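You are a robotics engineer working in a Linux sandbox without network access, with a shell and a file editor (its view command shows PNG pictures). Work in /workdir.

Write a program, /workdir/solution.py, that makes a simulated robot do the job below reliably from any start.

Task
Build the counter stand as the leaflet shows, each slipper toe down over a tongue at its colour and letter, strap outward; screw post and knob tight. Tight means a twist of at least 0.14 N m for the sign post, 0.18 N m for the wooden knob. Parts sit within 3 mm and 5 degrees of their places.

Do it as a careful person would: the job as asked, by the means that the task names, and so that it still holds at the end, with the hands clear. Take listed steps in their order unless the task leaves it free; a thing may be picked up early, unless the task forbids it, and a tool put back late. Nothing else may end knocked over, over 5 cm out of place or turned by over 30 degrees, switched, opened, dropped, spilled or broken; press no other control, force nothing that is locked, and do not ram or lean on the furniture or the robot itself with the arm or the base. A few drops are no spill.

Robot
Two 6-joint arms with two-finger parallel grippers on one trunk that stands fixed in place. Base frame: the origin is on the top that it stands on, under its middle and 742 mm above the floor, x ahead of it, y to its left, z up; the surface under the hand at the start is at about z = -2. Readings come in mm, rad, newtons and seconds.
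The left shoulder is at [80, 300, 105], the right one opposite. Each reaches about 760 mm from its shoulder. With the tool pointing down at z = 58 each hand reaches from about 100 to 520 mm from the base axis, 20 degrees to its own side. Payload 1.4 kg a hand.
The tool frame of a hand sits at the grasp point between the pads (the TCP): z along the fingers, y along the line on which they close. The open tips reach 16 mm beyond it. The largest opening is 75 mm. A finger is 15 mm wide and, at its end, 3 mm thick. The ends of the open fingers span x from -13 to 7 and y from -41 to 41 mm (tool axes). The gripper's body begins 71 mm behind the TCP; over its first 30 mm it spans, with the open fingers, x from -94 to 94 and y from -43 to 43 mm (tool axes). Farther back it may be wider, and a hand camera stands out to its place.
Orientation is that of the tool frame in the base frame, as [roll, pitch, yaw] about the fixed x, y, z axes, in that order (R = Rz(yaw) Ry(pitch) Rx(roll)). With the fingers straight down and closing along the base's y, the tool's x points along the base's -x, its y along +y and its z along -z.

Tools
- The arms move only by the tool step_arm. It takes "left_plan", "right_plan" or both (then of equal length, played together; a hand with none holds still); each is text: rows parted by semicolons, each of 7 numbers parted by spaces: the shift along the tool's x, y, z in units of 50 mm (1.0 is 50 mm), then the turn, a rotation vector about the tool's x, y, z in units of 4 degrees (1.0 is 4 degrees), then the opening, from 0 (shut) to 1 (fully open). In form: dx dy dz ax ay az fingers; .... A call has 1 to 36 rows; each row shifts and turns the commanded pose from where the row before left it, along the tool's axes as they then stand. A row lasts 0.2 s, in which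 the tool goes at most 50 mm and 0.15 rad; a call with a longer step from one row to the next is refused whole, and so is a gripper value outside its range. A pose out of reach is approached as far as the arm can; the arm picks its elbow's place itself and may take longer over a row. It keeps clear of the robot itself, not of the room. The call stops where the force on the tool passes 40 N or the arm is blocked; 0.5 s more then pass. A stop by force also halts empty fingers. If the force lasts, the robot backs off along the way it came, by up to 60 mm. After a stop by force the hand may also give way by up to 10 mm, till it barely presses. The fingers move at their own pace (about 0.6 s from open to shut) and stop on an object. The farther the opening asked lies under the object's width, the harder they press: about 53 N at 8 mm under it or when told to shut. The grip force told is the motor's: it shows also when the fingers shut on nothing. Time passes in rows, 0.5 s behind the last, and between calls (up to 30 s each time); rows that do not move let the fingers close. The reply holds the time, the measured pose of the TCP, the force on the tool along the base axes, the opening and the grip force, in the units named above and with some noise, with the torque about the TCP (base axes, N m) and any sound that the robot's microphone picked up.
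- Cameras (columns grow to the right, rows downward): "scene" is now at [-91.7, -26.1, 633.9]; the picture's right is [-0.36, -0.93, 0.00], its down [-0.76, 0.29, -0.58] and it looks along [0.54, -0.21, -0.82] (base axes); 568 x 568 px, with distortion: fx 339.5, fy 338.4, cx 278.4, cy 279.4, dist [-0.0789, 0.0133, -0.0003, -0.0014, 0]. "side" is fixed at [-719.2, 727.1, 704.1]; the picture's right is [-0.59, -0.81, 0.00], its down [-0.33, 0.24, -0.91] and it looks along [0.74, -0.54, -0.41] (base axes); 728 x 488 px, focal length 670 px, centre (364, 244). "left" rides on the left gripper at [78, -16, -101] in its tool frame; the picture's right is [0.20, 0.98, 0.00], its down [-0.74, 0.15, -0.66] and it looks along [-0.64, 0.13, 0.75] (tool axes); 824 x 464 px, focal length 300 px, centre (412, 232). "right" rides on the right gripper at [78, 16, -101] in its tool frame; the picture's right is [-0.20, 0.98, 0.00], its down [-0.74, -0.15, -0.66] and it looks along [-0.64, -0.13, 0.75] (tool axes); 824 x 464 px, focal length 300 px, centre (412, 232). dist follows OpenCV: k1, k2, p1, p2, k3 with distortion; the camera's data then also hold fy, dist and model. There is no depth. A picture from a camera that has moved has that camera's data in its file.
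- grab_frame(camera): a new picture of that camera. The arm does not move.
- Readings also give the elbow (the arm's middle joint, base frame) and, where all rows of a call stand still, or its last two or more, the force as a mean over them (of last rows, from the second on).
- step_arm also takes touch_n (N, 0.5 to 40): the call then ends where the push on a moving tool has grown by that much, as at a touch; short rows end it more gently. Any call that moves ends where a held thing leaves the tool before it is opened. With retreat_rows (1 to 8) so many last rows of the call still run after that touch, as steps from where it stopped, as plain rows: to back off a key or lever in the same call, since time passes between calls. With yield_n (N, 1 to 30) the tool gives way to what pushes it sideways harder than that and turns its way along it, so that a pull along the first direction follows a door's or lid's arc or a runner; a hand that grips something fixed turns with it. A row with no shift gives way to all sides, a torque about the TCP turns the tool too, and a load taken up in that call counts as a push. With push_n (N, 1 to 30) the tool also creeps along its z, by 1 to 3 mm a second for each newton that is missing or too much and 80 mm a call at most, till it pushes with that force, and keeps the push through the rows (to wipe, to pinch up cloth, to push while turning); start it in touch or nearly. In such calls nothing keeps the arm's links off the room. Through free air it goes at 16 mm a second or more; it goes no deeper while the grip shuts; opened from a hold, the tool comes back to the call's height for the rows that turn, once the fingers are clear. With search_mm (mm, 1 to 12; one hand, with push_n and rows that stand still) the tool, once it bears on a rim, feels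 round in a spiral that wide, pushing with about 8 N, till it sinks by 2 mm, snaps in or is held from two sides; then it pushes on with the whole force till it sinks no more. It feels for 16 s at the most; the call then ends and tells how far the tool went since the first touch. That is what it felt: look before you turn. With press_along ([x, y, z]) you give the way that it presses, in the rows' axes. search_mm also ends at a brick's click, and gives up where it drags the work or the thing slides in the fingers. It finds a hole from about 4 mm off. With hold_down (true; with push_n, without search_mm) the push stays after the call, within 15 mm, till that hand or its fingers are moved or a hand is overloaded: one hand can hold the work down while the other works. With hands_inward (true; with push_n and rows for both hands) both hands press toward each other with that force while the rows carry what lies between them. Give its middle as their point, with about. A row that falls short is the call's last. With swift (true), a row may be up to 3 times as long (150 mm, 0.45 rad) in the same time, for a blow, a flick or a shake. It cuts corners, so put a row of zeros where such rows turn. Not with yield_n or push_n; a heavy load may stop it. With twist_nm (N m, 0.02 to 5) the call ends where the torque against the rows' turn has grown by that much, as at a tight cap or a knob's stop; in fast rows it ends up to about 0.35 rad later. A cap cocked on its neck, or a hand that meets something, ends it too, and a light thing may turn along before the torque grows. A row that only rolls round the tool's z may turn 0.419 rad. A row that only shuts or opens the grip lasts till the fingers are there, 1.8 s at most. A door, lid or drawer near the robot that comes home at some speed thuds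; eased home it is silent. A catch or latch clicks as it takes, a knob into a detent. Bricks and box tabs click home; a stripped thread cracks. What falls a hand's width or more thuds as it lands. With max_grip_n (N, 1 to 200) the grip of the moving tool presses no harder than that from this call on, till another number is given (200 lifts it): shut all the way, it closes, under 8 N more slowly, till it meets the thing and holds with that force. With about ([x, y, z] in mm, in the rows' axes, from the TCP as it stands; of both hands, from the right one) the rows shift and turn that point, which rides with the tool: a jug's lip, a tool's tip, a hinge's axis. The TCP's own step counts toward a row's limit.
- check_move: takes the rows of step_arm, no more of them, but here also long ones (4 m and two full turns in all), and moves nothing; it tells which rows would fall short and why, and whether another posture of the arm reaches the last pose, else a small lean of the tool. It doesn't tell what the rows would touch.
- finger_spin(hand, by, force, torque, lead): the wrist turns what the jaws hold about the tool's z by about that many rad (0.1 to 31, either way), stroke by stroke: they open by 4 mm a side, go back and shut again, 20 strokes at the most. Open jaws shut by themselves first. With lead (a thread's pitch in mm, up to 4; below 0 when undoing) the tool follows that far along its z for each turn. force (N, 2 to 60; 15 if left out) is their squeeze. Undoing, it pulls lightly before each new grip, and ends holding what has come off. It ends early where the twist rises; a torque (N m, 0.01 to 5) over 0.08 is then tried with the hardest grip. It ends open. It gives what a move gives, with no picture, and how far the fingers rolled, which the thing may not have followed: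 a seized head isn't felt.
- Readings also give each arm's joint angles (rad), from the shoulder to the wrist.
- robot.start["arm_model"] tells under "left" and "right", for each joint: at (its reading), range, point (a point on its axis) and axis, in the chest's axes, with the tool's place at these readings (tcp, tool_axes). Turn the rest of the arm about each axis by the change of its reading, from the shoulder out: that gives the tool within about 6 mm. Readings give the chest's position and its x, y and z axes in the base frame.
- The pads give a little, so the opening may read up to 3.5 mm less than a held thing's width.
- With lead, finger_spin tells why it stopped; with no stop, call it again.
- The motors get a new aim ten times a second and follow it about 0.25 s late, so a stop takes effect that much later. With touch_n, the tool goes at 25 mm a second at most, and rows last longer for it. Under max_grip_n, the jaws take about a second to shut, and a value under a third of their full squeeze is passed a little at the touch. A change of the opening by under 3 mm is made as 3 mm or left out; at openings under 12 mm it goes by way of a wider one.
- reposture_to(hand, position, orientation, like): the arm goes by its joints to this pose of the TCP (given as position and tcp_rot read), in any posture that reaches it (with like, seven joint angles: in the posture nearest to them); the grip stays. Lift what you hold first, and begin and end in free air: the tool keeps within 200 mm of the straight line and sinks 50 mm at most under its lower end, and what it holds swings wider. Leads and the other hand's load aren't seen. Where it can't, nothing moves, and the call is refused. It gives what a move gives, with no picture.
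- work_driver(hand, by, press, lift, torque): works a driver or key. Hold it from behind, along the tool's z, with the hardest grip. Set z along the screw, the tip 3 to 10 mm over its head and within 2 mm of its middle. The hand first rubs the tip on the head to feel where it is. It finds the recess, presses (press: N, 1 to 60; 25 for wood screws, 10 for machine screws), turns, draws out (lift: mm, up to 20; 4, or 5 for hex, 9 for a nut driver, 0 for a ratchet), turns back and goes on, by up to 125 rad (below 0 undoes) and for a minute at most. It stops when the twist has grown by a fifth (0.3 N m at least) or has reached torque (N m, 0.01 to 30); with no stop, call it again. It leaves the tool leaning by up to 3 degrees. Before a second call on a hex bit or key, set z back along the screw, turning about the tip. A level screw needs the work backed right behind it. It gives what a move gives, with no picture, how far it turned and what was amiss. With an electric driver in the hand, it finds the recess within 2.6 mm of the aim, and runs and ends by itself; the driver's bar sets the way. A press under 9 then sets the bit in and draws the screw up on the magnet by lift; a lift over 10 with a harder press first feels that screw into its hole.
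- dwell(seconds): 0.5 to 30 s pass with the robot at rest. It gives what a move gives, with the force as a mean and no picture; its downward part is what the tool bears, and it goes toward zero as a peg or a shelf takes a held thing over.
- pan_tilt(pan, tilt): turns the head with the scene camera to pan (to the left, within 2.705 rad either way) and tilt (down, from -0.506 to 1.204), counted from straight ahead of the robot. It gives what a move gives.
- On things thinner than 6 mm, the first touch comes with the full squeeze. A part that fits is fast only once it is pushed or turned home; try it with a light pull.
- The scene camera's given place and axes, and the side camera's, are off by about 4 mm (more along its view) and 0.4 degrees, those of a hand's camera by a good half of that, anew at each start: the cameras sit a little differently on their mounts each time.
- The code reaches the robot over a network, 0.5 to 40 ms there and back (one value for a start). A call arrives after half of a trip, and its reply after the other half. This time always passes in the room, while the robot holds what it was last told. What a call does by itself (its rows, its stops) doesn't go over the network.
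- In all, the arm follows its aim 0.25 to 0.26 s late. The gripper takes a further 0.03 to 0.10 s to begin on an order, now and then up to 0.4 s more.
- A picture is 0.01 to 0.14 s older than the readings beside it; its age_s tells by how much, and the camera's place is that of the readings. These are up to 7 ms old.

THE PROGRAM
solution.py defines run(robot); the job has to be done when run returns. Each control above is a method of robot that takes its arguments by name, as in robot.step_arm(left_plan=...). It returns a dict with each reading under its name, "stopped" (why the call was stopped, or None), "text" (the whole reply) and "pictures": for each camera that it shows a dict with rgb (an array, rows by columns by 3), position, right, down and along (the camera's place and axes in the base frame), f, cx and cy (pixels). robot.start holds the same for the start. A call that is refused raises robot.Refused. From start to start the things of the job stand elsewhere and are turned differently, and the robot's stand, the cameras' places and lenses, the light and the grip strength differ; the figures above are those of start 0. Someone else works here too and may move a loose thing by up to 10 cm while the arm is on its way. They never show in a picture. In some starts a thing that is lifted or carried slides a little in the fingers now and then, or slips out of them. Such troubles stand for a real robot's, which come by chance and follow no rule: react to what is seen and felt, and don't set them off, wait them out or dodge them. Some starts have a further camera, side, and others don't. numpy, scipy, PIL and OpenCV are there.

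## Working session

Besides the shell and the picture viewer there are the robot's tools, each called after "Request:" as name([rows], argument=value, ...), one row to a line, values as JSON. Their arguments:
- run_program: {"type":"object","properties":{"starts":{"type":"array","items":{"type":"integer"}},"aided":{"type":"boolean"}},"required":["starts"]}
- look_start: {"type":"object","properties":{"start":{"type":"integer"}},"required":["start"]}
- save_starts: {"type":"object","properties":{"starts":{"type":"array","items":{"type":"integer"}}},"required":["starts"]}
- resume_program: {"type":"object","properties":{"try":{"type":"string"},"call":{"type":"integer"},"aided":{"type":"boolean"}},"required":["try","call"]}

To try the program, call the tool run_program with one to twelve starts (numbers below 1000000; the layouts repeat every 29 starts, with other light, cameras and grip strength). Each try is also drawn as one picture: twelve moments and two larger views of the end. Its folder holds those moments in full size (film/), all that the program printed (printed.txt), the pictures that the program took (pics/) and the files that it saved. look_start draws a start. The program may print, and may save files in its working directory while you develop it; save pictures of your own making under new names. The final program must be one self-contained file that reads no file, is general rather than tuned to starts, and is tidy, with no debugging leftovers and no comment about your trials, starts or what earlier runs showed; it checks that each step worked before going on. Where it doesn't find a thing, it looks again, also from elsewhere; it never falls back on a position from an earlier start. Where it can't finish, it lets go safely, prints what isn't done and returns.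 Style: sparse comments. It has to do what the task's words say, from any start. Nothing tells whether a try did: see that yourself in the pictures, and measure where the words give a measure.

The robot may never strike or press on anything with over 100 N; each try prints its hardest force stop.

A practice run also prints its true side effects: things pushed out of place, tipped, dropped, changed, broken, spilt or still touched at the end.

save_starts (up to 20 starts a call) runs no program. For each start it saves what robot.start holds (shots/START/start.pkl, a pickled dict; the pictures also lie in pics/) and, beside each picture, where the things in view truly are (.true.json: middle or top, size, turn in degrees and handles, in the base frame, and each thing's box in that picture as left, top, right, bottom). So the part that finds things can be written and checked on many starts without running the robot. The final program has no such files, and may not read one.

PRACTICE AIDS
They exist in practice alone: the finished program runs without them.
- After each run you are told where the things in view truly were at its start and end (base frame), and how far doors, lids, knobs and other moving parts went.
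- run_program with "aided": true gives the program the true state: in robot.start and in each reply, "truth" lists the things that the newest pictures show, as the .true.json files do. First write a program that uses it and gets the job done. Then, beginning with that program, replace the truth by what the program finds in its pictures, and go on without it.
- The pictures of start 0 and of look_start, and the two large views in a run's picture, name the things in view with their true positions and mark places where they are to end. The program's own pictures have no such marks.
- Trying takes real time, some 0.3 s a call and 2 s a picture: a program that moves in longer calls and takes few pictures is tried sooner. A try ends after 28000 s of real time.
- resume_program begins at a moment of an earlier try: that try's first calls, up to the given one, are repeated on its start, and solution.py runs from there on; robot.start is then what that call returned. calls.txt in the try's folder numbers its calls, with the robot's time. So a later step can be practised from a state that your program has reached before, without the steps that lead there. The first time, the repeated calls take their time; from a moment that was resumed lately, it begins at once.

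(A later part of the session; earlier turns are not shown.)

```bash
cd /workdir/dev; cp job.py job_046.bak; python3 final.py; cp ../solution.py /workdir/dev/solution_046_tidy.py; cat arm.py
```

```text
unused local squash {'share', 'G'}
unused local gripped {'G'}
unused local through {'aim'}
unused attrs set()
unused consts {'BORDER_REPLICATE', 'INTER_LINEAR', 'COLOR_RGB2HSV', 'MORPH_TOPHAT', 'TCP', 'INTER_NEAREST'}
2851 lines; longest 130 ; over 130: 0
# The arms: self-calibration on the base's labels, motion with the joints' friction allowed for, and looking.

class Trouble(Exception):
    pass


class Blocked(Trouble):
    pass


def note(*what):  # DEV
    pass  # DEV


def gravity_torque(chain, q):
    Rs, ps = chain.frames(q)
    roots = [chain.foot] + ps[:5]
    masses = [(1, 1.47, [0, 0, -132]), (2, 0.98, [-125, 0, -6]), (3, 0.47, [-20, 0, 55]), (4, 0.4, [35, 0, 0]),
              (5, 0.7, [-86, 0, 41])]
    torque = np.zeros(np.shape(q))
    for k, mass, where in masses:
        p = ps[k] + Rs[k] @ np.array(where, float)
        for j in range(1, k + 1):
            d, a = p - roots[j], Rs[j][..., AXIS[j]]
            torque[..., j] += mass * 9.81e-3 * (d[..., 0] * a[..., 1] - d[..., 1] * a[..., 0])
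    return torque


class Calibration:
    """Kalman filter over each arm's joint offsets, passing errors, camera mount, sag and stance, the base's pose, and
    the errors in the poses of the part in the hand and of one part at rest."""

    ARM = np.r_[0.015, 0.015, 0.02, 0.05, 0.04, 0.04, 8e-4, 1e-3, 1e-3, 1.2e-3, 1.5e-3, 1.5e-3, [0.1] * 3,
                1.6, 1.6, 3, [0.003] * 3, 0, 4e-4, 8e-4, 1.5e-3, 0, 0, 2, 2, 1.5, 0.007, 0.016, 0]
    OFFSET, PASSING, SHIFT, MOUNT, SAG, STANCE = map(slice, (0, 6, 12, 15, 21, 27), (6, 12, 15, 21, 27, 33))
    BASE, HELD, RESTING = slice(66, 70), slice(70, 76), slice(76, 82)

    def __init__(self):
        self.x, self.spread = np.zeros(82), np.r_[self.ARM, self.ARM, np.zeros(16)]
        self.P = np.diag(self.spread ** 2)

    def part(self, arm, which, x=None):
        return (self.x if x is None else x)[arm.slot:][which]

    def base(self, x=None):
        x = (self.x if x is None else x)[self.BASE]
        return pose(rz(x[3]), x[:3])

    def reset(self, slot, cover, value=0):
        self.P[slot], self.P[:, slot] = 0, 0
        self.x[slot], self.P[slot, slot] = value, cover

    def set_base(self, T, spread):
        self.reset(self.BASE, np.diag(np.square(spread)), [*T[:3, 3], heading(T[:3, 0])])

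    def moved(self, arm, amount):
        i, keep = arm.slot + np.r_[self.PASSING, self.SHIFT], np.exp(-amount / 0.5 - np.repeat([0.1, 0], [6, 3]))
        self.x[i] *= keep
        self.P[i] *= keep[:, None]
        self.P[:, i] *= keep
        self.P[i, i] += (1 - keep ** 2) * self.spread[i] ** 2

    def shake_base(self, far):
        self.P[self.BASE, self.BASE] += np.diag([far, far, 0, far / 130]) ** 2

    def distrust(self, arm):
        i = arm.slot + np.r_[self.SHIFT]
        self.spread[i] = 2.0
        self.P[i, i] += 25

    def slopes(self, predict, x):
        guess = inv(predict(x))
        return np.array([untwist(guess @ predict(x + d)) for d in np.eye(len(x)) * 1e-5]).T / 1e-5

    def doubt(self, predict):
        J = self.slopes(predict, self.x)
        return J @ self.P @ J.T

    def update(self, predict, seen, fit, floor=0.0, gate=np.inf):
        noise = np.linalg.inv(fit.info + np.diag([1e-3] * 3 + [3.0] * 3))
        x, further, noise = self.x, noise @ fit.pull, noise + floor
        for _ in range(2):
            J = self.slopes(predict, x)
            miss = untwist(inv(predict(x)) @ seen) + further + J @ (x - self.x)
            S = np.linalg.inv(J @ self.P @ J.T + noise)
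            K = self.P @ J.T @ S
            x = self.x + K @ miss
        self.surprise = miss @ S @ miss  # DEV
        if miss @ S @ miss > gate:
            return False
        A = np.eye(len(x)) - K @ J
        self.x, self.P = x, A @ self.P @ A.T + K @ noise @ K.T
        return True


class Drive:
    """Learns how far each joint stays off its aim: friction, which grows with the load, and a bias."""

    def __init__(self):
        self.x = np.array([[3.6, 4, 0.5, 7, 7.5, 6.8], [0, 1.05, 1.65, 2, 4, 0], [0] * 6, [0] * 6]).T * 1e-3
        spread = np.array([[1, 1.5, 1, 2, 1.5, 1.5], [0, 0.2, 0.3, 1, 2, 0], [0, 0.5, 0.9, 2, 2, 0], [1, 1.5, 1.5, 2, 1, 1]])
        self.P = np.array([np.diag(np.square(s * 1e-3)) for s in spread.T])

    def lag(self, load):
        return self.x[:, 0] + self.x[:, 1] * np.abs(load)

    def bias(self, load):
        return self.x[:, 2] * load + self.x[:, 3]

    def learn(self, way, load, off):
        for j in np.flatnonzero(way):
            h, P = np.array([-way[j], -way[j] * abs(load[j]), load[j], 1]), self.P[j]
            P[3, 3] += 0.0004 ** 2
            gain = P @ h / (h @ P @ h + 0.003 ** 2)
            self.x[j] += gain * np.clip(off[j] - h @ self.x[j], -0.01, 0.01)
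            P -= np.outer(gain, h @ P)


class Arm:
    SAG = np.array([0, 0.6, 0.5, 5.7, 3.0, 0]) * 1e-3
    PLAY = np.array([2.5, 0.6, 0.4, 0.4, 0.8, 0.6]) * 1e-3
    STIFFNESS = np.array([80, 80, 80, 10, 10, 10]) * 1e3

    def __init__(self, rig, name):
        self.rig, self.name, self.chain, self.motors = rig, name, Chain(name), Chain(name)
        self.slot, self.drive = 0 if name == "left" else len(Calibration.ARM), Drive()
        self.slack, self.held, self.cast, self.opening, self.barred = np.zeros(6), None, None, 75.0, []
        self.read(rig.robot.start)
        self.aim, self.last = self.reading.copy(), self.reading.copy()
        self.blank = View(rig.robot.start["pictures"][name])
        self.told_mount = inv(self.motors.fk(self.reading)) @ self.blank.told
        self.set_limits()

    def read(self, reply):
        T = pose(Rot.from_euler("xyz", reply[self.name + "_tcp_rot"]).as_matrix(), reply[self.name + "_position"])
        s = self.motors.side
        q = (np.delete(reply[self.name + "_joint angles"], 2) - [0, 0, 0, 0, np.pi / 2, 0]) * [s, 1, 1, 1, -s, s]
        F, w = self.motors.fk(q), np.array([0.01, 0.01, 0.01, 1.5, 1.5, 1.5])
        J, miss = self.motors.jac(q) * w[:, None], np.r_[T[:3, 3] - F[:3, 3], rotvec(T[:3, :3] @ F[:3, :3].T)] * w
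        self.reading = q + np.linalg.solve(J.T @ J + np.eye(6), J.T @ miss)
        self.load = gravity_torque(self.motors, self.reading)
        self.gap, self.squeeze = reply[self.name + "_finger_gap"], reply[self.name + "_finger_force"]
        self.force, self.torque = (np.array(reply[self.name + k]) for k in ("_contact_force", "_torque"))  # DEV

    def set_limits(self):
        offset = self.rig.cal.part(self, Calibration.OFFSET)
        self.chain.lo = self.motors.lo + np.maximum(offset, -0.02) + [0.02, 0.02, 0.2, 0.02, 0.02, 0.02]
        self.chain.hi = self.motors.hi + np.minimum(offset, 0.02) - 0.02

    def error(self, q, x=None, load=None):
        cal = self.rig.cal
        offset, passing, sag = (cal.part(self, which, x) for which in (cal.OFFSET, cal.PASSING, cal.SAG))
        load = gravity_torque(self.motors, q) if load is None else load
        return offset + passing + (self.SAG + sag) * load + np.tanh(load / 0.05) * [0, 0, 0, 0, 0.0015, 0]

    def mount(self, x=None):
        return self.told_mount @ twist(self.rig.cal.part(self, Calibration.MOUNT, x))

    def stance(self, x=None):
        cal = self.rig.cal
        return shifted(twist(cal.part(self, cal.STANCE, x)), self.chain.foot + cal.part(self, cal.SHIFT, x))

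    @property
    def q(self):
        return self.reading + self.slack + self.error(self.reading, None, self.load)

    def tool(self, x=None):
        T = self.motors.fk(self.reading + self.slack + self.error(self.reading, x, self.load))
        return self.stance(x) @ shifted(T, -self.chain.foot)

    T = property(tool)

    def camera(self, x=None):
        return self.tool(x) @ self.mount(x)

    @property
    def other(self):
        return self.rig.arms[self.name == "left"]

    def body(self):
        hand = hand_balls(max(self.gap, self.opening))
        return np.vstack([hand, self.held.balls(self.held.grip)]) if self.held else hand

    def balls(self, q=None):
        P, r = arm_balls(self.chain, self.q if q is None else q, self.body())
        return P.reshape(-1, 3), np.resize(wary(r), P.size // 3)

    def space(self, hand=None, ignore=(), alone=False):
        solids = [s for name, group in self.rig.solids().items() if name not in ignore for s in group]
        solids.append(drum(pose(p=self.other.chain.foot), 60, -20, 170))
        return Space(self.chain, self.body() if hand is None else hand, solids, None if alone else self.other.balls(),
                     self.rig.floor, self.barred)

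    def rows(self, aims):
        Ts = self.motors.fk(np.vstack([self.aim, aims]))
        rows = [np.r_[untwist(inv(a) @ b) / [50, 50, 50, 4 * DEG, 4 * DEG, 4 * DEG], self.opening / 75]
                for a, b in zip(Ts, Ts[1:])]
        return {self.name + "_plan": ";".join(" ".join("%.6f" % v for v in row) for row in rows)}

    def allowed(self, qs):
        """Ask the robot about these postures; one that it finds too near its body is shunned from then on."""
        qs = qs[::-1][::len(qs) // 36 + 1][::-1]
        rows = self.rows(np.clip(self.aims_for(qs), self.motors.lo, self.motors.hi))
        short = re.search(r"row (\d+): ([^;]*); short by", self.rig.robot.check_move(**rows)["text"])
        if short and "body" in short[2]:
            self.barred.append(qs[int(short[1]) - 1])
        return not short

    def send(self, aims, rest=1, **options):
        """Play motor aims as rows; tells why the arm stopped, if it did."""
        aims = np.clip(np.reshape(aims, (-1, 6)), self.motors.lo, self.motors.hi)
        steps = [self.aim]
        for aim in aims:
            steps += self.split(steps[-1], aim)
        steps = steps[1:] + steps[-1:] * rest
        for i in range(0, len(steps), 36):
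            part = np.array(steps[i:i + 36])
            reply = self.rig.call("step_arm", **self.rows(part), **options)
            stop = reply["stopped"] or ("out of reach" if "out of reach" in reply["text"] else None)
            self.aim = part[-1]
            if "commanded pose is now the measured" in reply["text"]:
                self.aim = self.reading.copy()
            elif stop:
                self.anchor()
            self.track(part[:0] if stop else part)
            if stop:
                note(self.name, stop)
                if self.held and "left the tool" in stop:
                    self.lose()
                return stop
        return None

    def let_go(self):
        thing, self.held = self.held, None
        thing.T, thing.hand = thing.place, None
        thing.squash(np.eye(4), 1)
        return thing

    def lose(self):
        thing = self.let_go()
        thing.lost = True
        raise Trouble("the %s slipped out of the fingers" % thing.name)

    def split(self, a, b):
        far, turn = apart(*self.motors.fk(np.array([a, b])))
        return [b] if far < 49 and turn < 0.147 else self.split(a, (a + b) / 2) + self.split((a + b) / 2, b)

    def anchor(self):
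        """Command the pose where the arm stands, since rows count from the commanded pose."""
        self.aim = np.clip(self.reading, self.motors.lo, self.motors.hi)
        T = self.motors.fk(self.aim)
        with suppress(self.rig.robot.Refused):
            self.rig.call("reposture_to", hand=self.name, position=T[:3, 3].tolist(),
                          orientation=Rot.from_matrix(T[:3, :3]).as_euler("xyz").tolist(),
                          like=list(self.rig.reply[self.name + "_joint angles"]))

    def yields(self, q, force, point):
        """How far the joints give under a force at a point of the tool."""
        return self.motors.jac(q).T @ np.r_[force, cross(self.motors.fk(q)[:3, :3] @ point, force)] / self.STIFFNESS

    def droop(self, q):
        return self.yields(q, -self.held.weight * UP, at(self.held.grip, self.held.middle)) if self.held else np.zeros(6)

    def track(self, aims):
        amount, lag, bias = 0, 1.4 * self.drive.lag(self.load), self.drive.bias(self.load) + self.droop(self.reading)
        self.way = np.zeros(6)
        for aim in [*aims, None]:
            now = self.reading
            if aim is not None:
                aim = aim + bias
                now = np.clip(self.last, aim - lag, aim + lag)
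                self.way = np.sign(aim - now) * (np.abs(aim - now) > 0.9 * lag)
            self.slack = np.clip(self.slack - (now - self.last), -self.PLAY, self.PLAY)
            amount += np.linalg.norm(now - self.last)
            self.last = now
        self.rig.cal.moved(self, amount)
        self.chain.stance = self.stance()

    def learn(self):
        """After a free move; a great miss means that the robot cut the rows short."""
        off, lag = self.reading - self.aim - self.droop(self.reading), 1.5 * self.drive.lag(self.load) + 0.003
        excess = off - np.clip(off, self.drive.bias(self.load) - lag, self.drive.bias(self.load) + lag)
        far, turn = apart(*self.motors.fk(np.array([self.reading, self.reading - excess])))
        if far > 4 or turn > 0.02:
            note("DESYNC", self.name, off * 1000, far, turn)
            self.anchor()
        elif np.abs(excess).max() < 0.008:
            self.drive.learn(self.way, self.load, off)

    def aims_for(self, qs):
        """Motor aims that lead each joint by its friction, so that the links pass through qs."""
        qs = np.array(qs)
        before, loads = np.vstack([self.q, qs[:-1]]), gravity_torque(self.motors, qs)
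        lags, biases = self.drive.lag(loads), self.drive.bias(loads) + [self.droop(q) for q in qs]
        lead, slack, aims = np.clip((self.aim + biases[0] - self.reading) / lags[0], -1, 1), self.slack, []
        for q, step, lag in zip(qs - self.error(qs, None, loads) - biases, qs - before, lags):
            share = np.clip(np.abs(step) / 0.0015, 0, 1)
            lead = lead + share * (np.sign(step) - lead)
            slack = slack + share * (-np.sign(step) * self.PLAY - slack)
            aims.append(q - slack + lead * lag)
        return np.array(aims)

    def follow(self, way, onward=()):
        qs, pace = [], 34 if self.held else 44
        for a, b in zip(way, way[1:]):
            Ts = self.chain.fk(np.linspace(a, b, 7))
            length = 6 * max(max(d, t * 320) for d, t in map(apart, Ts, Ts[1:]))
            qs += [a + (b - a) * s for s in eased(max(length, travel(a, b) / 2), pace)]
        if not self.allowed(qs + list(onward)):
            return False
        if self.send(self.aims_for(qs)):
            raise Trouble("the %s arm was stopped on its way" % self.name)
        self.learn()
        return True

    def goto(self, q, onward=()):
        space = self.space()
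        for margin, rounds in ((24, 100), (14, 200), (7, 400)):
            way = space.path(self.q, q, margin, rounds)
            if way and self.follow(way, onward):
                return
        raise Blocked("no clear way for the %s arm" % self.name)

    def through(self, Ts, forces=(), point=(0, 0, 0), trim=0, **options):
        """Pass through the poses, bearing with the forces at a point of the tool."""
        qs, room = self.chain.ik(np.array(Ts))
        if room.min() < -0.03:
            raise Trouble("out of the %s arm's reach" % self.name)
        aims = self.aims_for(qs) + trim
        for aim, q, force in zip(aims, qs, forces):
            aim += self.yields(q, force, point)
        if "twist_nm" in options:
            # The twist is felt about the first row's axis, so that row carries no lead for friction.
            aims[0] = self.aim + (qs[1] - qs[0]) * 0.012 / apart(Ts[0], Ts[1])[1]
        return self.send(aims, **options)

    def line(self, T, pace=15.0):
        return self.trace([T], pace)

    def trace(self, Ts, pace, forces=None, point=(0, 0, 0), trim=0):
        Ts, forces = [self.T, *Ts], np.vstack([0 * UP, np.zeros((len(Ts), 3)) if forces is None else forces])
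        ramps = np.linalg.norm(np.diff(forces, axis=0) * [4, 4, 1], axis=1)
        marks = np.cumsum([0] + [max(far, turn * 200, ramp, 1e-3) for (far, turn), ramp in zip(map(apart, Ts, Ts[1:]), ramps)])
        where = np.interp(eased(marks[-1], pace) * marks[-1], marks, np.arange(len(Ts))) - 1e-9
        forces = np.array([np.interp(where, np.arange(len(Ts)), f) for f in forces.T]).T
        return self.through([blend(Ts[int(s)], Ts[int(s) + 1], s % 1) for s in where], forces, point, trim)

    def settle(self, T, within, point, tries):
        """Come down to T again and again, allowing for the miss of the time before; gives that allowance."""
        goal, start = self.chain.ik(np.array([T, shifted(T, 4 * UP)]))[0]
        way, load = np.where(goal > start, 1, -1), gravity_torque(self.motors, goal)
        lag = self.drive.lag(load)
        lead = plain = way * (lag + self.PLAY) - self.error(goal) - self.drive.bias(load) - self.droop(goal)
        for k in range(tries):
            wound = start + lead - way * (2.8 * lag + 2 * self.PLAY)
            first = start + lead - way * 0.5 * lag
            self.send([wound, wound, *(first + (goal + lead - first) * s for s in (0, 0.4, 0.7, 0.9, 1))])
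            miss = at(self.T, point) - at(T, point)
            note("   settle", way, (goal - self.q) * 1000, (self.aim - self.reading) * 1000, miss)
            if np.linalg.norm(miss * [1, 1, 0.5]) < within:
                break
            lead = lead + (goal - self.q) * (1 if k == 0 else 0.6)
        return lead - plain

    def jaws(self, gap, rest=2, **options):
        self.opening = float(np.clip(gap, 0, 75))
        return self.send([], rest, **options)

    def grip(self, force, rows=3):
        """Soft things give as the fingers meet them, which may end the call early."""
        return self.jaws(0, rows, max_grip_n=force) and self.jaws(0, rows, max_grip_n=force)

    def look(self):
        pic = self.rig.robot.grab_frame(camera=self.name)["pictures"][self.name]
        view = View(pic, self.cast)
        for hull in hand_hulls(self.chain.side, self.gap):
            view.hide(at(inv(self.mount()), hull))
        view.T, view.arm = self.camera(), self
        view.balls = arm_balls(self.other.chain, self.other.q, hand_balls(self.other.gap))
        self.rig.record(view, pic, self)  # DEV
        return view

    def fit_mount(self):
        view = self.look()
        view.hidden[:], view.T = False, np.eye(4)
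        fit = Fit(finger_outline(self.chain.side, self.gap), view, inv(self.mount()), variance([3, 3, 3, 0.3, 0.3, 0.3]), 16)
        note(self.name, "mount", fit.share, fit.x)
        return fit.share > 0.6 and self.rig.cal.update(lambda x: inv(self.mount(x)), fit.T, fit)

    def viewpoints(self, points, near, far, low=40, high=90, toward=None, count=6000):
        """Postures from which all the points show in the hand's picture."""
        rng, middle = self.rig.rng, np.mean(points, 0)
        turn = rng.uniform(-np.pi, np.pi, count) if toward is None else toward[0] + toward[1] * rng.uniform(-1, 1, count)
        R = spin(2, turn) @ spin(1, (90 + rng.uniform(low, high, count)) * DEG) @ spin(2, rng.uniform(-np.pi, np.pi, count))
        C = np.tile(np.eye(4), (count, 1, 1))
        C[:, :3, 3] = middle - R[:, :, 2] * rng.uniform(near, far, (count, 1))
        C[:, :3, :3] = R @ spin(1, rng.uniform(-0.5, 0.5, count)) @ spin(0, rng.uniform(-0.5, -0.1, count))
        q, room = self.chain.ik(C @ inv(self.mount()))
        q, C = q[room > 0.05], C[room > 0.05]
        ok = self.frames(points, C)
        return q[ok], C[ok]

    def frames(self, points, C=None):
        C = self.camera() if C is None else C
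        self.blank.hidden[:] = False
        for hull in hand_hulls(self.chain.side, self.gap):
            self.blank.hide(at(inv(self.mount()), hull), 8)
        P = (points - C[..., None, :3, 3]) @ C[..., :3, :3]
        return (self.blank.shows(self.blank.pixels(P), 12) & (P[..., 2] > 50)).all(-1)

    def take_best(self, q, cost, margin):
        space, order = self.space(), np.argsort(cost)[:2000]
        for i in range(0, len(order), 40):
            some = q[order[i:i + 40]]
            for goal in some[space.clearance(some) > margin][:1]:
                way = space.path(self.q, goal, min(margin, 22), 80)
                if way and self.follow(way):
                    return True
        return False

    def fold(self):
        lifted, folded = self.q, self.parked()
        lifted[1], folded[0] = -0.1, lifted[0]
        self.follow([self.q, lifted, folded, self.parked()])

    def park(self, postures=()):
        """Fold up and outward, leaning farther out where the other arm would come near in these postures."""
        q, space = self.parked() + np.outer([0, 0.4, 0.75], [0, 1, -1, 0, 0, 0]), self.space()
        space.other = self.other.balls(np.vstack([self.other.q, np.reshape(postures, (-1, 6))]))
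        q = q[np.argmax(space.clearance(q, 30))]
        if travel(self.q, q) > 30:
            self.goto(q)

    def parked(self):
        return np.array([-self.chain.side * 1.2, -0.5, 1.5, 1.2, 0, 0])


def eased(length, pace, ramp=2):
    """Shares of a way, in steps of at most pace, with a gentle start and end."""
    for n in range(1, 400):
        k = np.arange(n)
        speed = np.minimum(np.minimum((k + 1) / ramp, ((n - k) / 4) ** 1.4), 1)
        if speed.sum() * pace >= length:
            break
    return np.cumsum(speed) / speed.sum()


class Rig:
    def __init__(self, robot):
        self.robot, self.cal, self.rng = robot, Calibration(), np.random.default_rng(1)
        self.arms = [Arm(self, "left"), Arm(self, "right")]
        self.reply, self.free_slots, self.resting, self.head = robot.start, list(range(6)), None, np.eye(4)
        self.table, self.backdrops = None, []
        self.cal.set_base(pose(p=[2000, 0, BASE_H]), [1] * 4)
        tongues = [Tongue("tongue %d" % (k + 1)) for k in range(6)]
        slippers = [Slipper("%s slipper %d" % (colour, k % 2 + 1), colour) for k, (colour, _) in enumerate(PLACES)]
        self.things = {t.name: t for t in [Rack(tongues), *tongues, *slippers, Sign(), Post(), Knob(), Leaflet()]}
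        self.fixed = {"mast": [drum(pose(), 62, -20, 130), drum(pose(p=[-45, 0, 0]), 65, 130, 800)],
                      "plates": [box(pose(p=[61, y, 0]), [43, 80, 18]) for y in (-265, 265)],
                      "feet": [box(pose(p=[65, y, 0]), [33, 100, 55]) for y in (-300, 300)]}

    @property
    def floor(self):
        return self.cal.base()[2, 3] - BASE_H

    def record(self, *a):  # DEV
        pass  # DEV

    def call(self, name, **arguments):
        self.reply = getattr(self.robot, name)(**arguments)
        for arm in self.arms:
            arm.read(self.reply)
        return self.reply

    def solids(self):
        out = dict(self.fixed, base=[drum(self.cal.base(), BASE_R, -BASE_H, 0)])
        out.update({name: t.solids(t.T) for name, t in self.things.items() if t.T is not None and not t.hand})
        return out

    def visible(self, eye, P, balls, names, colour=None):
        """Which points are neither behind something else nor in front of something of the same colour."""
        D = P - eye
        ok = np.ones(len(P), bool)
        groups = [(t.name, t.colour, t.solids(t.place)) for t in self.things.values() if t.T is not None and not t.lost]
        for owner, shade, solids in groups + [("base", None, [drum(self.cal.base(), BASE_R, -BASE_H, 0)])]:
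            alike = colour is not None and (shade == colour or {shade, colour} == {"wood", "orange"})
            for solid in solids * (owner not in names):
                ok &= ray_entry(solid, eye, D, 1.0 if shade else -1.0) > (9 if alike else 1)
        C, r = balls[0] - eye, balls[1] + 1
        t = np.clip(D @ C.T / (D * D).sum(1)[:, None], 0, 1)
        return ok & ((C * C).sum(1) - 2 * t * (D @ C.T) + t * t * (D * D).sum(1)[:, None] > r * r).all(1)

    def screened(self, outline, T, view, names, colour):
        def seen(eye):
            groups = outline(eye)
            ok = self.visible(view.T[:3, 3], at(T, np.vstack([g[1] for g in groups])), view.balls, names, colour)
            parts = np.split(ok, np.cumsum([len(g[1]) for g in groups]))
            return [(g[0], *(a[k] for a in g[1:])) for g, k in zip(groups, parts) if k.any()]
        return seen

    def fit(self, thing, view, guess, prior, reach=6):
        names = [t.name for t in (thing, *thing.seats)]
        return Fit(self.screened(thing.outline, guess, view, names, thing.colour), view, guess, prior, reach)

    def loosen(self, thing, spread, pivot=np.eye(4)):
        """Take the thing's pose as unsure: about the TCP if it is held, else about pivot."""
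        if thing.hand:
            self.cal.reset(self.cal.HELD, variance(spread, inv(thing.grip)))
        else:
            self.cal.reset(self.cal.RESTING, variance(spread, pivot))
            self.resting = thing

    def update(self, view, place, fit, floor=0.0, gate=60):
        cal, before = self.cal, inv(self.cal.base())
        ok = cal.update(lambda x: inv(view.arm.camera(x)) @ place(x), inv(view.T) @ fit.T, fit, floor, gate)
        for arm in self.arms:
            arm.chain.stance = arm.stance()
            if arm.held:
                arm.held.grip = arm.held.grip @ twist(cal.x[cal.HELD])
        for thing in self.things.values():
            if thing.mounted:
                thing.T = cal.base() @ before @ thing.T
        if self.resting:
            self.resting.T = self.resting.T @ twist(cal.x[cal.RESTING])
        cal.x[cal.HELD] = cal.x[cal.RESTING] = 0
        return ok

    def sight(self, thing, view, share=0.5):
        """Correct the poses of a loosened thing and of the arms by a picture from a hand that has not moved since."""
        cal, arm = self.cal, view.arm

        def place(x):
            if thing.hand:
                return thing.hand.tool(x) @ thing.grip @ twist(x[cal.HELD])
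            return (cal.base(x) @ inv(cal.base()) @ thing.T if thing.mounted else thing.T) @ twist(x[cal.RESTING])

        view.T = arm.camera()
        prior = cal.doubt(lambda x: inv(arm.camera(x)) @ place(x)) + thing.vagueness
        floor = thing.vagueness + (variance([1, 0, 1, 0, 3, 0], inv(thing.grip)) if thing.soft and arm is thing.hand else 0)
        trials = [view.project(at(thing.place @ twist(d), thing.cloud[:, :3]))
                  for d in (0 * prior[0], *np.linalg.cholesky(prior).T)]
        reach = 2 + 2 * np.sqrt(np.square(trials[1:] - trials[0]).sum((0, 2)))[view.shows(trials[0])].max(initial=2)
        fit = self.fit(thing, view, thing.place, 2 * prior, min(reach, 16))
        fit.ok = fit.met > 12 and fit.share > share and self.update(view, place, fit, floor)
        note("  sight", thing.name, arm.name, fit.ok, fit.shown, fit.share, round(reach), fit.x * [1, 1, 1, 57, 57, 57, 1], cal.surprise)
        return fit

    def sight_base(self, view, rough=False):
        guess, view.T = self.cal.base(), view.arm.camera()
        if rough:
            if self.free_slots:
                planes, turns = [shifted(guess, z * UP) for z in range(-30, 31, 15)], np.array([-5, 0, 5]) * DEG
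                guess = max((seek_base(view, T, 110, turns) for T in planes), key=lambda found: found[0])[1]
            outline = self.screened(base_outline([]), self.cal.base(), view, ["base"], None)
            fits = [Fit(outline, view, guess, variance([20, 20, 20, 5, 5, 5]), reach) for reach in (12, 24)]
            guess = max(fits, key=lambda fit: fit.met).T
        prior = variance([5, 5, 5, 1, 1, 1] if rough else [2, 2, 2, 0.3, 0.3, 0.3])
        fit = Fit(self.screened(base_outline(self.free_slots), self.cal.base(), view, ["base"], None), view, guess, prior, 4)
        floor = variance([0.08] * 3 + [0.03] * 3)
        ok = fit.met > 25 and fit.share > 0.6 and self.update(view, self.cal.base, fit, floor, 45)
        if not ok and fit.shown > 60 and not rough:
            return self.sight_base(view, True)
        for far in (1, 30):
            if not ok and fit.met > 60 and fit.share > (0.68 if far == 1 else 0.8):
                self.cal.distrust(view.arm)
                self.cal.shake_base(far)
                ok = self.update(view, self.cal.base, fit, floor, 45)
        note("  base", view.arm.name, ok, round(fit.met), fit.share, fit.x * [1, 1, 1, 57, 57, 57, 1], getattr(self.cal, "surprise", 0))
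        return ok

    def observe(self, arms, *things):
        """Look through the hands' cameras; tells for each thing whether it showed about where it was expected."""
        views = [arm.look() for arm in arms]
        for view in views:
            self.sight_base(view)
        return [any([self.sight(thing, view).ok for view in views]) for thing in things]

    def calibrate(self, arm, count=6):
        points, used = at(self.cal.base(), ring(70, 0, 6)[0]), []
        for _ in range(count + 4):
            q, C = arm.viewpoints(points, 190, 420, 25, 90, count=20000)
            away = C[:, :3, 3] - self.cal.base()[:3, 3]
            cost = np.linalg.norm(away, axis=1) + 0.5 * np.hypot(away[:, 0], away[:, 1]) + 0.1 * travel(q, arm.q)
            if used:
                cost -= 130 * np.min([np.linalg.norm((q - u) * [1, 1.5, 1.5, 1, 1, 0.7], axis=1) for u in used], 0)
            if arm.take_best(q, cost, 45 if len(used) < 2 else 30) and self.sight_base(arm.look(), True):
                used.append(arm.q)
            if len(used) == count:
                break
        arm.set_limits()
        if len(used) < 3:
            raise Trouble("the %s hand's camera does not find the base" % arm.name)
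```

```bash
cd /workdir/dev; cat ttrue.py; grep -n "def lie" -A12 devtools.py; grep -n "def truek" -A12 devtools.py; cat fin3.py; for s in 181 172 170 158; do echo == $s; awk '/setting the slippers/{f=1} f' ../runs/046_start$s/log.txt | grep -E "lean\?|RETAKE|REST|NUDGE|lowered|TROUBLE" | cut -c1-130; done
```

```text
def true(rig, key=''):
    robot = rig.robot
    if not robot.start.get('truth') and not robot.truth: return
    B = rig.cal.base(); rig.call('pan_tilt', pan=heading(B[:3, 3]), tilt=.8); robot.grab_frame(camera='scene')
    if tget('base'): rig.B0 = shifted(tpose(tget('base')[0]), [0, 0, 8])
    for t in tget(key) if hasattr(rig, 'B0') else []:
        p = at(inv(rig.B0), t['centre'])
        if np.hypot(*p[:2]) < 130:
            k = round(heading(p) / DEG / 60) % 6; p = rz(-k * 60 * DEG) @ p if np.hypot(*p[:2]) > 30 else p
            note('TRUE', t['name'], k, p, 'yaw', (t['yaw'] - heading(rig.B0[:3, 0]) / DEG + 15) % 30 - 15, 'tilt', t['tilt'])
82:def lie(job, k, T):
83-    s = 1 if PLACES[k][1] == 'R' else -1
84-    D = inv(job.hanging(k, 0) @ pose(p=[0, -82, -20.7])) @ T
85-    c, toe, r = at(D, [0, 0, 24]) - [0, 0, 24], at(D, [0, 82, 10]) - [0, 82, 10], rotvec(D[:3, :3]) / DEG
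86-    return 'mid %.1f %.1f toe %.1f %.1f up %.1f lean %.1f %.1f yaw %.1f' % (c[0] * s, c[2], toe[0] * s, toe[2], -toe[1], r[2] * s, -r[0], r[1] * s)
87-def truek(job, k):
88-    rig = job.rig
89-    if not rig.robot.truth: return ''
90-    if tget('base'): rig.B0 = shifted(tpose(tget('base')[0]), [0, 0, 8])
91-    out = []
92-    for t in (tget('slipper') + tget('tongue')) * hasattr(rig, 'B0'):
93-        p = rz(-k * 60 * DEG) @ at(inv(rig.B0), t['centre'])
94-        if np.hypot(p[0] - 85, p[1]) < 30: out.append('%.1f %.1f t%d' % (p[1] * (1 if k % 2 else -1), p[0] - (85.3 if 'slipper' in t['name'] else 82), t['tilt']))
87:def truek(job, k):
88-    rig = job.rig
89-    if not rig.robot.truth: return ''
90-    if tget('base'): rig.B0 = shifted(tpose(tget('base')[0]), [0, 0, 8])
91-    out = []
92-    for t in (tget('slipper') + tget('tongue')) * hasattr(rig, 'B0'):
93-        p = rz(-k * 60 * DEG) @ at(inv(rig.B0), t['centre'])
94-        if np.hypot(p[0] - 85, p[1]) < 30: out.append('%.1f %.1f t%d' % (p[1] * (1 if k % 2 else -1), p[0] - (85.3 if 'slipper' in t['name'] else 82), t['tilt']))
95-    return ' | '.join(out)
import sys,re,glob
for d in sorted(glob.glob('/workdir/runs/'+sys.argv[1])):
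    A=open(d+'/log.txt').read(); L=A.split(' END')[-1]; out=[]
    for k in range(6):
        a=re.search(r'slipper %d \[(\S+) (\S+)'%k,L); b=re.search(r'tongue %d \[(\S+) (\S+).*tilt (\d+)'%k,L); s=1 if k%2 else -1
        out.append(('%3.0f'%(float(a[2])*s)+('u' if float(a[1])<91 else ' ') if a else '  ? ')+('%4.1f t%s'%(float(b[2])*s,b[3]) if b else '   ?   '))
    F=A.split('setting the slippers straight',1)[-1]
    print(d[23:].ljust(4),' |'.join(out),' retakes',F.count('RETAKE'),'nudges',F.count('NUDGE'))
== 181
2121.9 lean? 0 109.98 0.81 mid -3.1 10.2 toe 2.6 -0.2 up 0.8 lean -4.3 7.3 yaw 1.2  true 
2124.5 lean? 1 139.62 0.90 mid -11.8 9.1 toe 3.7 -0.9 up 0.3 lean -10.9 7.2 yaw -0.4  true 
2131.8 lean? 2 132.21 0.93 mid 15.2 8.0 toe -4.6 -1.4 up -2.6 lean 15.2 6.1 yaw -4.6  true 
2151.7 lean? 3 98.24 0.67 mid 12.8 7.9 toe -5.5 -1.7 up -0.4 lean 14.6 6.1 yaw -6.7  true 
2165.5 lean? 3 111.94 0.90 mid 13.0 9.7 toe -5.1 -0.2 up -0.2 lean 14.0 6.5 yaw -4.6  true 
2172.7 lean? 4 73.95 0.95 mid -11.3 2.4 toe 4.3 1.9 up -0.1 lean -10.9 0.4 yaw -0.3  true 
2179.7 lean? 5 87.15 0.92 mid 12.5 8.7 toe -5.7 -0.2 up -0.8 lean 14.3 5.7 yaw -5.6  true 
2179.7 NUDGE purple slipper 2 right 3.00 [0.43 0.52 -0.74] [-4.8 -12.0 -1.9]
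2211.1 RETAKE left 54.00 14.81
2225.2 lowered 54.00 53.20 mid -4.4 12.1 toe -3.6 6.9 up 1.5 lean -0.4 3.7 yaw -0.6
2228.7 REST 3 mid -4.3 8.9 toe -3.4 2.0 up 0.1 lean -0.4 4.9 yaw -1.2  true 
2235.9 RETAKE right 54.00 -10.32
2248.3 lowered 54.00 53.60 mid -0.2 8.5 toe -0.2 2.7 up -1.6 lean 0.0 4.1 yaw -0.0
2251.7 REST 4 mid 8.1 10.6 toe -2.0 3.5 up -0.8 lean 7.5 4.9 yaw -1.6  true 
2257.2 RETAKE right 54.00 14.42
2271.1 lowered 54.00 53.60 mid -1.8 7.6 toe 0.5 1.2 up -0.2 lean -1.7 4.5 yaw 0.3
2274.6 REST 5 mid -1.8 10.3 toe 0.8 1.5 up -0.3 lean -1.9 6.2 yaw 0.4  true 
2280.2 lean? 0 76.73 0.57 mid -3.3 8.9 toe 3.6 -2.1 up -0.1 lean -4.9 7.8 yaw 0.2  true 
2286.7 lean? 0 81.51 0.85 mid -3.7 11.4 toe 3.1 -1.3 up 0.4 lean -4.3 9.1 yaw -1.8  true 
2293.3 lean? 1 75.51 0.97 mid -8.4 9.5 toe 4.6 -2.2 up -1.0 lean -9.6 8.3 yaw 1.0  true 
2298.5 lean? 2 137.39 0.89 mid 13.1 8.0 toe -5.2 -1.1 up -1.4 lean 14.3 5.8 yaw -5.7  true 
2301.6 lean? 3 123.41 0.89 mid -3.6 9.5 toe -3.2 1.3 up -0.2 lean -0.5 5.8 yaw 1.2  true 
2309.8 lean? 4 85.74 0.81 mid 8.9 9.5 toe -1.6 1.1 up -0.5 lean 7.9 5.8 yaw -2.1  true 
2317.1 lean? 5 126.59 0.95 mid -2.2 9.9 toe 0.5 1.7 up -0.3 lean -1.8 5.8 yaw -0.7  true 
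2317.1 NUDGE purple slipper 2 right 2.78 [0.56 0.48 -0.67] [-2.8 -7.3 -1.1]
2345.5 RETAKE left 54.00 10.27
2357.7 lowered 54.00 53.40 mid 1.8 10.3 toe 4.5 4.3 up -1.3 lean -2.1 4.2 yaw 0.7
2361.2 REST 4 mid 0.7 8.8 toe 1.5 4.0 up -0.1 lean -0.9 3.4 yaw 2.0  true 
2365.6 lean? 0 123.49 0.90 mid -3.7 10.0 toe 2.8 -0.6 up 0.4 lean -5.0 7.5 yaw 1.8  true 
2368.4 lean? 1 139.09 0.89 mid -8.3 9.1 toe 4.5 -1.4 up -0.1 lean -9.2 7.4 yaw 0.6  true 
2380.9 lean? 2 148.90 0.88 mid 14.3 8.0 toe -5.2 -1.2 up -2.1 lean 15.2 5.9 yaw -5.5  true 
2389.5 lean? 3 131.00 0.78 mid -4.0 8.2 toe -3.6 -0.0 up -0.3 lean -0.4 5.8 yaw 0.2  true 
2398.0 lean? 4 131.91 0.94 mid 2.5 9.3 toe 3.9 0.5 up -0.3 lean -1.1 6.2 yaw 0.9  true 
2402.2 lean? 5 132.32 0.95 mid -2.2 9.2 toe 0.5 0.6 up -0.6 lean -1.8 6.1 yaw -0.6  true 
2402.2 NUDGE purple slipper 2 right 3.06 [0.59 0.54 -0.59] [-2.7 -7.0 -1.0]
== 172
1866.7 lean? 0 109.75 0.81 mid 10.6 9.6 toe -2.2 -1.5 up 0.2 lean 9.6 7.7 yaw -2.0  true 
1870.4 lean? 1 132.80 0.88 mid 12.0 9.0 toe -3.2 -1.9 up -1.3 lean 11.4 7.6 yaw -2.4  true 
1873.8 lean? 2 105.47 0.78 mid 10.4 9.2 toe -1.2 -1.1 up -2.3 lean 8.3 7.3 yaw -0.5  true 
1884.6 lean? 3 104.49 0.89 mid -7.9 10.1 toe 3.4 -1.6 up 0.8 lean -8.0 8.4 yaw -0.4  true 
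1888.1 lean? 4 120.62 0.95 mid 3.7 9.3 toe -0.2 -2.1 up -0.2 lean 3.2 8.0 yaw -1.8  true 
1891.4 lean? 5 137.25 0.87 mid 3.6 8.9 toe -0.9 -2.2 up -0.5 lean 3.5 7.8 yaw -1.5  true 
1891.4 NUDGE purple slipper 2 right 2.21 [0.31 0.66 -0.68] [1.1 -13.1 -1.6]
1913.5 RETAKE left 18.40 13.49
1925.9 lowered 18.40 13.60 mid -2.3 7.8 toe -0.9 2.0 up 0.7 lean -1.1 4.1 yaw 0.4
1929.2 REST 1 mid 11.0 10.0 toe -1.3 3.0 up 0.6 lean 8.9 4.9 yaw -0.8  true 
1933.5 RETAKE left 18.40 11.46
1944.9 lowered 18.40 14.30 mid -3.4 7.3 toe -1.9 1.4 up -0.8 lean -1.0 4.2 yaw -0.1
1948.2 REST 2 mid 8.8 10.6 toe -0.6 3.3 up 0.9 lean 6.9 5.1 yaw -1.2  true 
1954.2 lean? 0 142.13 0.84 mid 8.1 8.3 toe -1.2 -2.7 up -0.5 lean 7.4 7.6 yaw -3.2  true 
1958.5 lean? 1 144.91 0.91 mid 10.7 10.3 toe -0.8 2.6 up -0.1 lean 8.6 5.3 yaw -2.2  true 
1961.4 lean? 2 144.81 0.86 mid 10.8 10.2 toe -2.2 2.1 up 0.2 lean 9.4 5.7 yaw -0.7  true 
1970.3 lean? 3 109.90 0.74 mid -10.0 10.9 toe 3.6 -0.6 up 1.6 lean -9.4 8.3 yaw -1.0  true 
1978.4 lean? 3 114.17 0.82 mid -11.6 10.4 toe 3.1 -1.1 up -1.2 lean -10.6 8.2 yaw 0.1  true 
1986.1 lean? 5 127.00 0.81 mid 4.9 8.9 toe -0.9 -1.9 up -1.1 lean 4.6 7.6 yaw -2.2  true 
1986.1 NUDGE purple slipper 2 right 2.27 [0.16 0.71 -0.68] [1.0 -9.2 -0.9]
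2007.5 RETAKE left 18.40 12.05
2019.0 lowered 18.40 14.30 mid -2.3 7.4 toe -1.0 1.5 up -0.0 lean -0.9 4.2 yaw 0.2
2022.5 REST 1 mid 10.6 10.2 toe -1.8 3.0 up -1.4 lean 8.9 5.1 yaw -0.1  true 
2022.5 NUDGE teal slipper 1 left 2.21 [0.63 -0.16 -0.76] [11.0 7.3 -1.5]
2039.7 NUDGE teal slipper 2 right 2.81 [0.18 0.78 -0.59] [-0.6 12.8 -1.8]
2066.3 lean? 0 135.08 0.83 mid 6.9 8.9 toe -3.5 -2.3 up -0.1 lean 8.0 7.8 yaw -2.6  true 
2069.8 lean? 1 125.67 0.91 mid 12.3 9.9 toe -2.7 1.5 up 0.2 lean 10.9 5.9 yaw -0.9  true 
2077.4 lean? 2 148.80 0.96 mid 7.2 11.0 toe -2.5 1.8 up 0.1 lean 6.8 6.6 yaw 0.5  true 
2088.9 lean? 3 109.12 0.83 mid -8.4 10.0 toe 4.0 -1.0 up 0.8 lean -8.5 8.0 yaw -1.6  true 
2092.1 lean? 4 93.64 0.89 mid 4.8 9.6 toe -0.3 -1.6 up 0.1 lean 4.1 7.9 yaw -2.1  true 
2094.9 lean? 5 128.58 0.80 mid 7.1 8.3 toe 1.8 -2.0 up -1.9 lean 4.1 7.3 yaw -1.5  true 
2094.9 NUDGE purple slipper 2 right 2.28 [0.24 0.67 -0.70] [0.7 -7.1 -0.8]
2116.1 RETAKE left 18.40 13.53
2127.1 lowered 18.40 13.90 mid -2.5 8.0 toe -1.0 2.2 up -0.1 lean -1.0 4.1 yaw -0.0
2130.5 REST 1 mid 11.5 6.0 toe -2.5 3.6 up -1.0 lean 9.9 1.6 yaw 0.0  true 
2130.5 NUDGE teal slipper 1 left 2.22 [0.60 0.07 -0.80] [5.8 3.7 -0.6]
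2154.1 RETAKE right 54.00 8.36
2164.7 lowered 54.00 43.90 mid 0.2 7.9 toe 2.4 1.6 up 1.2 lean -1.7 4.4 yaw 0.4
2168.2 REST 5 mid -1.0 8.5 toe -0.2 2.2 up -0.8 lean -0.8 4.4 yaw 0.9  true 
== 170
1901.7 lean? 0 136.16 0.88 mid -4.0 8.4 toe 3.2 -1.8 up -0.5 lean -5.0 7.3 yaw -0.4  true 
1908.8 lean? 1 108.23 0.75 mid -11.5 8.9 toe 2.7 -0.5 up -2.7 lean -9.9 6.7 yaw -0.5  true 
1915.0 lean? 2 117.04 0.94 mid -13.6 3.1 toe 2.3 1.1 up 1.1 lean -11.5 1.2 yaw 1.5  true 
1917.8 lean? 3 142.67 0.91 mid 12.7 9.1 toe -5.5 -0.6 up 0.5 lean 14.3 6.3 yaw -5.6  true 
1922.3 lean? 4 110.29 0.86 mid 6.6 10.4 toe -0.3 -1.0 up 1.1 lean 5.6 8.0 yaw -2.7  true 
1929.4 lean? 5 130.42 0.81 mid 12.6 8.5 toe -3.6 -0.9 up -1.4 lean 12.6 6.3 yaw -4.5  true 
1929.4 NUDGE purple slipper 1 right 2.00 [0.32 0.60 -0.73] [-6.3 -10.7 -1.6]
1947.3 NUDGE teal slipper 2 left 2.07 [0.55 -0.49 -0.67] [-7.9 14.2 -2.3]
1972.7 NUDGE teal slipper 1 left 2.05 [0.59 -0.41 -0.70] [-17.3 1.5 -3.3]
1993.1 RETAKE left 54.00 8.06
2005.3 lowered 54.00 44.20 mid -2.2 8.5 toe -0.6 2.6 up -0.2 lean -1.1 4.2 yaw 0.1
2008.7 REST 4 mid -1.7 8.8 toe 0.4 3.5 up -0.5 lean -1.3 3.8 yaw -0.8  true 
2012.8 RETAKE right 54.00 14.39
2026.8 lowered 54.00 53.40 mid -0.5 8.8 toe 1.5 2.7 up -0.7 lean -1.4 4.3 yaw -0.2
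2030.3 REST 5 mid -0.6 9.9 toe 1.7 2.1 up -0.5 lean -1.5 5.5 yaw -0.8  true 
2037.3 lean? 0 151.97 0.93 mid -3.8 9.6 toe 3.3 -1.1 up 0.2 lean -5.0 7.6 yaw 0.1  true 
2039.9 lean? 1 129.05 0.77 mid -9.3 9.4 toe 4.0 -0.3 up -0.4 lean -9.3 6.9 yaw -0.3  true 
2047.0 lean? 2 154.00 0.93 mid -13.3 10.3 toe 2.3 1.8 up 1.0 lean -11.3 5.9 yaw 0.8  true 
2049.8 lean? 3 148.33 0.94 mid 11.1 9.7 toe -5.8 -0.2 up 0.8 lean 13.5 6.4 yaw -6.1  true 
2056.6 lean? 4 91.72 0.88 mid -2.2 5.7 toe 0.4 2.1 up -1.7 lean -1.6 2.5 yaw -0.9  true 
2064.2 lean? 5 118.29 0.95 mid -1.4 7.6 toe 1.1 1.5 up -2.0 lean -1.6 4.3 yaw -0.4  true 
2064.2 NUDGE purple slipper 1 right 2.02 [0.34 0.62 -0.71] [-4.4 -7.6 -1.1]
2091.7 RETAKE left 18.40 -12.56
2104.1 lowered 18.40 13.90 mid -1.6 8.1 toe -1.3 2.6 up -0.6 lean -0.1 3.9 yaw -0.0
2107.9 REST 2 mid -0.5 6.9 toe -0.8 2.6 up -0.3 lean 0.2 3.0 yaw -0.1  true 
2115.2 RETAKE left 18.40 13.13
2128.1 lowered 18.40 14.80 mid 0.1 7.1 toe 2.3 1.4 up -0.6 lean -1.5 4.0 yaw -0.3
2131.6 REST 3 mid 13.9 9.4 toe -1.7 1.8 up -1.2 lean 11.0 5.4 yaw 0.3  true 
2139.5 lean? 0 125.30 0.80 mid -4.7 9.9 toe 3.1 -1.3 up 0.2 lean -5.3 8.0 yaw -0.9  true 
2144.4 lean? 1 156.95 0.94 mid -9.6 11.0 toe 4.7 0.5 up 1.2 lean -10.1 7.5 yaw -0.5  true 
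2150.5 lean? 2 146.46 0.87 mid 0.5 9.7 toe -0.1 2.7 up -1.3 lean 0.5 4.9 yaw -0.5  true 
2154.5 lean? 3 144.51 0.94 mid 13.2 10.1 toe -3.7 2.3 up -0.3 lean 12.3 5.4 yaw -1.3  true 
2165.7 lean? 4 139.34 0.91 mid -9.1 9.3 toe 0.0 1.9 up -1.6 lean -6.6 5.1 yaw 0.8  true 
2165.7 NUDGE purple slipper 1 right 1.93 [0.34 0.54 -0.77] [-4.7 -8.0 -1.3]
2192.8 RETAKE left 18.40 14.50
2205.3 lowered 18.40 13.90 mid -1.6 3.6 toe -0.1 3.3 up -0.3 lean -1.1 0.2 yaw 0.3
2208.5 REST 3 mid -0.9 3.2 toe 0.1 3.2 up -0.9 lean -0.8 -0.0 yaw 0.6  true 
2212.5 RETAKE left 54.00 -8.31
2224.2 lowered 54.00 45.10 mid 1.1 8.3 toe 1.6 2.2 up 0.9 lean -0.3 4.3 yaw -0.0
2227.7 REST 4 mid 1.6 11.1 toe 1.5 1.2 up 0.4 lean 0.2 7.0 yaw -0.6  true 
== 158
1858.6 lean? 0 142.56 0.93 mid 7.1 9.6 toe -0.1 -2.2 up 0.1 lean 5.3 8.4 yaw -0.8  true 
1867.0 lean? 1 149.43 0.88 mid 15.8 8.0 toe -4.0 -1.9 up -0.9 lean 14.7 6.8 yaw -2.3  true 
1874.5 lean? 2 170.70 0.92 mid 8.1 9.2 toe -0.9 -1.9 up 1.1 lean 6.6 7.8 yaw -0.8  true 
1877.9 lean? 3 118.69 0.91 mid 14.1 10.6 toe -2.4 0.1 up 1.0 lean 12.0 7.4 yaw -1.0  true 
1888.5 lean? 4 109.37 0.90 mid -6.2 10.2 toe 0.1 -0.9 up 0.7 lean -4.0 8.0 yaw -2.1  true 
1892.1 lean? 5 105.33 0.82 mid -5.1 9.1 toe 2.7 -2.1 up -1.8 lean -5.4 8.0 yaw -0.4  true 
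1898.5 RETAKE right 54.00 8.28
1919.3 lowered 54.00 53.60 mid -4.1 8.0 toe -2.6 2.0 up -1.1 lean -1.1 4.2 yaw 0.2
1922.7 REST 0 mid -3.3 9.5 toe -2.4 1.2 up -0.3 lean -0.7 5.9 yaw 0.1  true 
1922.7 NUDGE purple slipper 1 right 3.23 [-0.16 0.98 -0.15] [13.4 17.0 -3.9]
1952.9 RETAKE left 18.40 9.28
1964.5 lowered 18.40 13.60 mid -0.6 7.9 toe 1.8 2.1 up -1.1 lean -1.7 4.1 yaw 0.1
1968.0 REST 2 mid -7.7 9.5 toe -0.3 2.5 up -0.2 lean -5.3 4.9 yaw 0.2  true 
1968.0 NUDGE teal slipper 1 left 1.98 [0.59 -0.04 -0.81] [-18.5 2.2 -2.7]
1994.1 lean? 0 158.39 0.97 mid -3.8 10.3 toe -2.6 1.1 up 0.3 lean -0.8 6.6 yaw -0.3  true 
1996.9 lean? 1 131.96 0.90 mid 11.2 9.7 toe -3.1 -1.7 up 0.6 lean 11.2 7.7 yaw -3.9  true 
2001.6 lean? 2 135.83 0.88 mid -8.4 9.0 toe -1.4 1.5 up -0.9 lean -4.9 5.4 yaw -0.4  true 
2004.9 lean? 3 150.40 0.90 mid 6.8 9.0 toe -3.5 -0.9 up -0.3 lean 8.2 6.8 yaw -4.0  true 
2009.5 lean? 4 106.13 0.89 mid -6.4 9.8 toe 0.5 -1.3 up 0.2 lean -4.4 8.0 yaw -2.2  true 
2014.4 lean? 5 112.39 0.85 mid -8.0 9.8 toe 3.2 -0.7 up 0.1 lean -7.6 7.6 yaw -1.6  true 
2014.4 NUDGE purple slipper 1 right 2.89 [-0.20 0.96 -0.20] [9.4 11.3 -2.1]
2031.8 NUDGE teal slipper 1 left 1.96 [0.60 0.11 -0.79] [-7.2 1.2 -0.9]
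2055.2 lean? 0 143.58 0.88 mid -4.0 10.1 toe -2.8 1.4 up 0.0 lean -0.8 6.1 yaw -0.6  true 
2058.0 lean? 1 148.25 0.87 mid 13.2 6.9 toe -3.1 -3.7 up -1.3 lean 12.5 7.2 yaw -3.9  true 
2064.2 lean? 2 140.95 0.85 mid -2.2 9.3 toe -1.6 1.9 up -3.3 lean -0.7 5.2 yaw 1.1  true 
2071.3 lean? 3 137.67 0.91 mid 6.7 10.2 toe -3.8 -1.0 up 0.9 lean 8.5 7.7 yaw -4.3  true 
2078.5 lean? 4 97.73 0.81 mid -6.5 9.4 toe 0.8 -0.7 up -0.1 lean -4.6 7.3 yaw -2.4  true 
2078.5 NUDGE purple slipper 1 right 2.81 [-0.24 0.94 -0.23] [11.3 13.7 -2.8]
2110.2 RETAKE left 18.40 8.45
2122.1 lowered 18.40 14.80 mid -1.8 8.7 toe -0.2 2.9 up -0.4 lean -1.1 4.1 yaw 0.0
2125.5 REST 3 mid -0.7 9.6 toe 1.1 1.6 up -0.5 lean -1.2 5.7 yaw -0.3  true 
```

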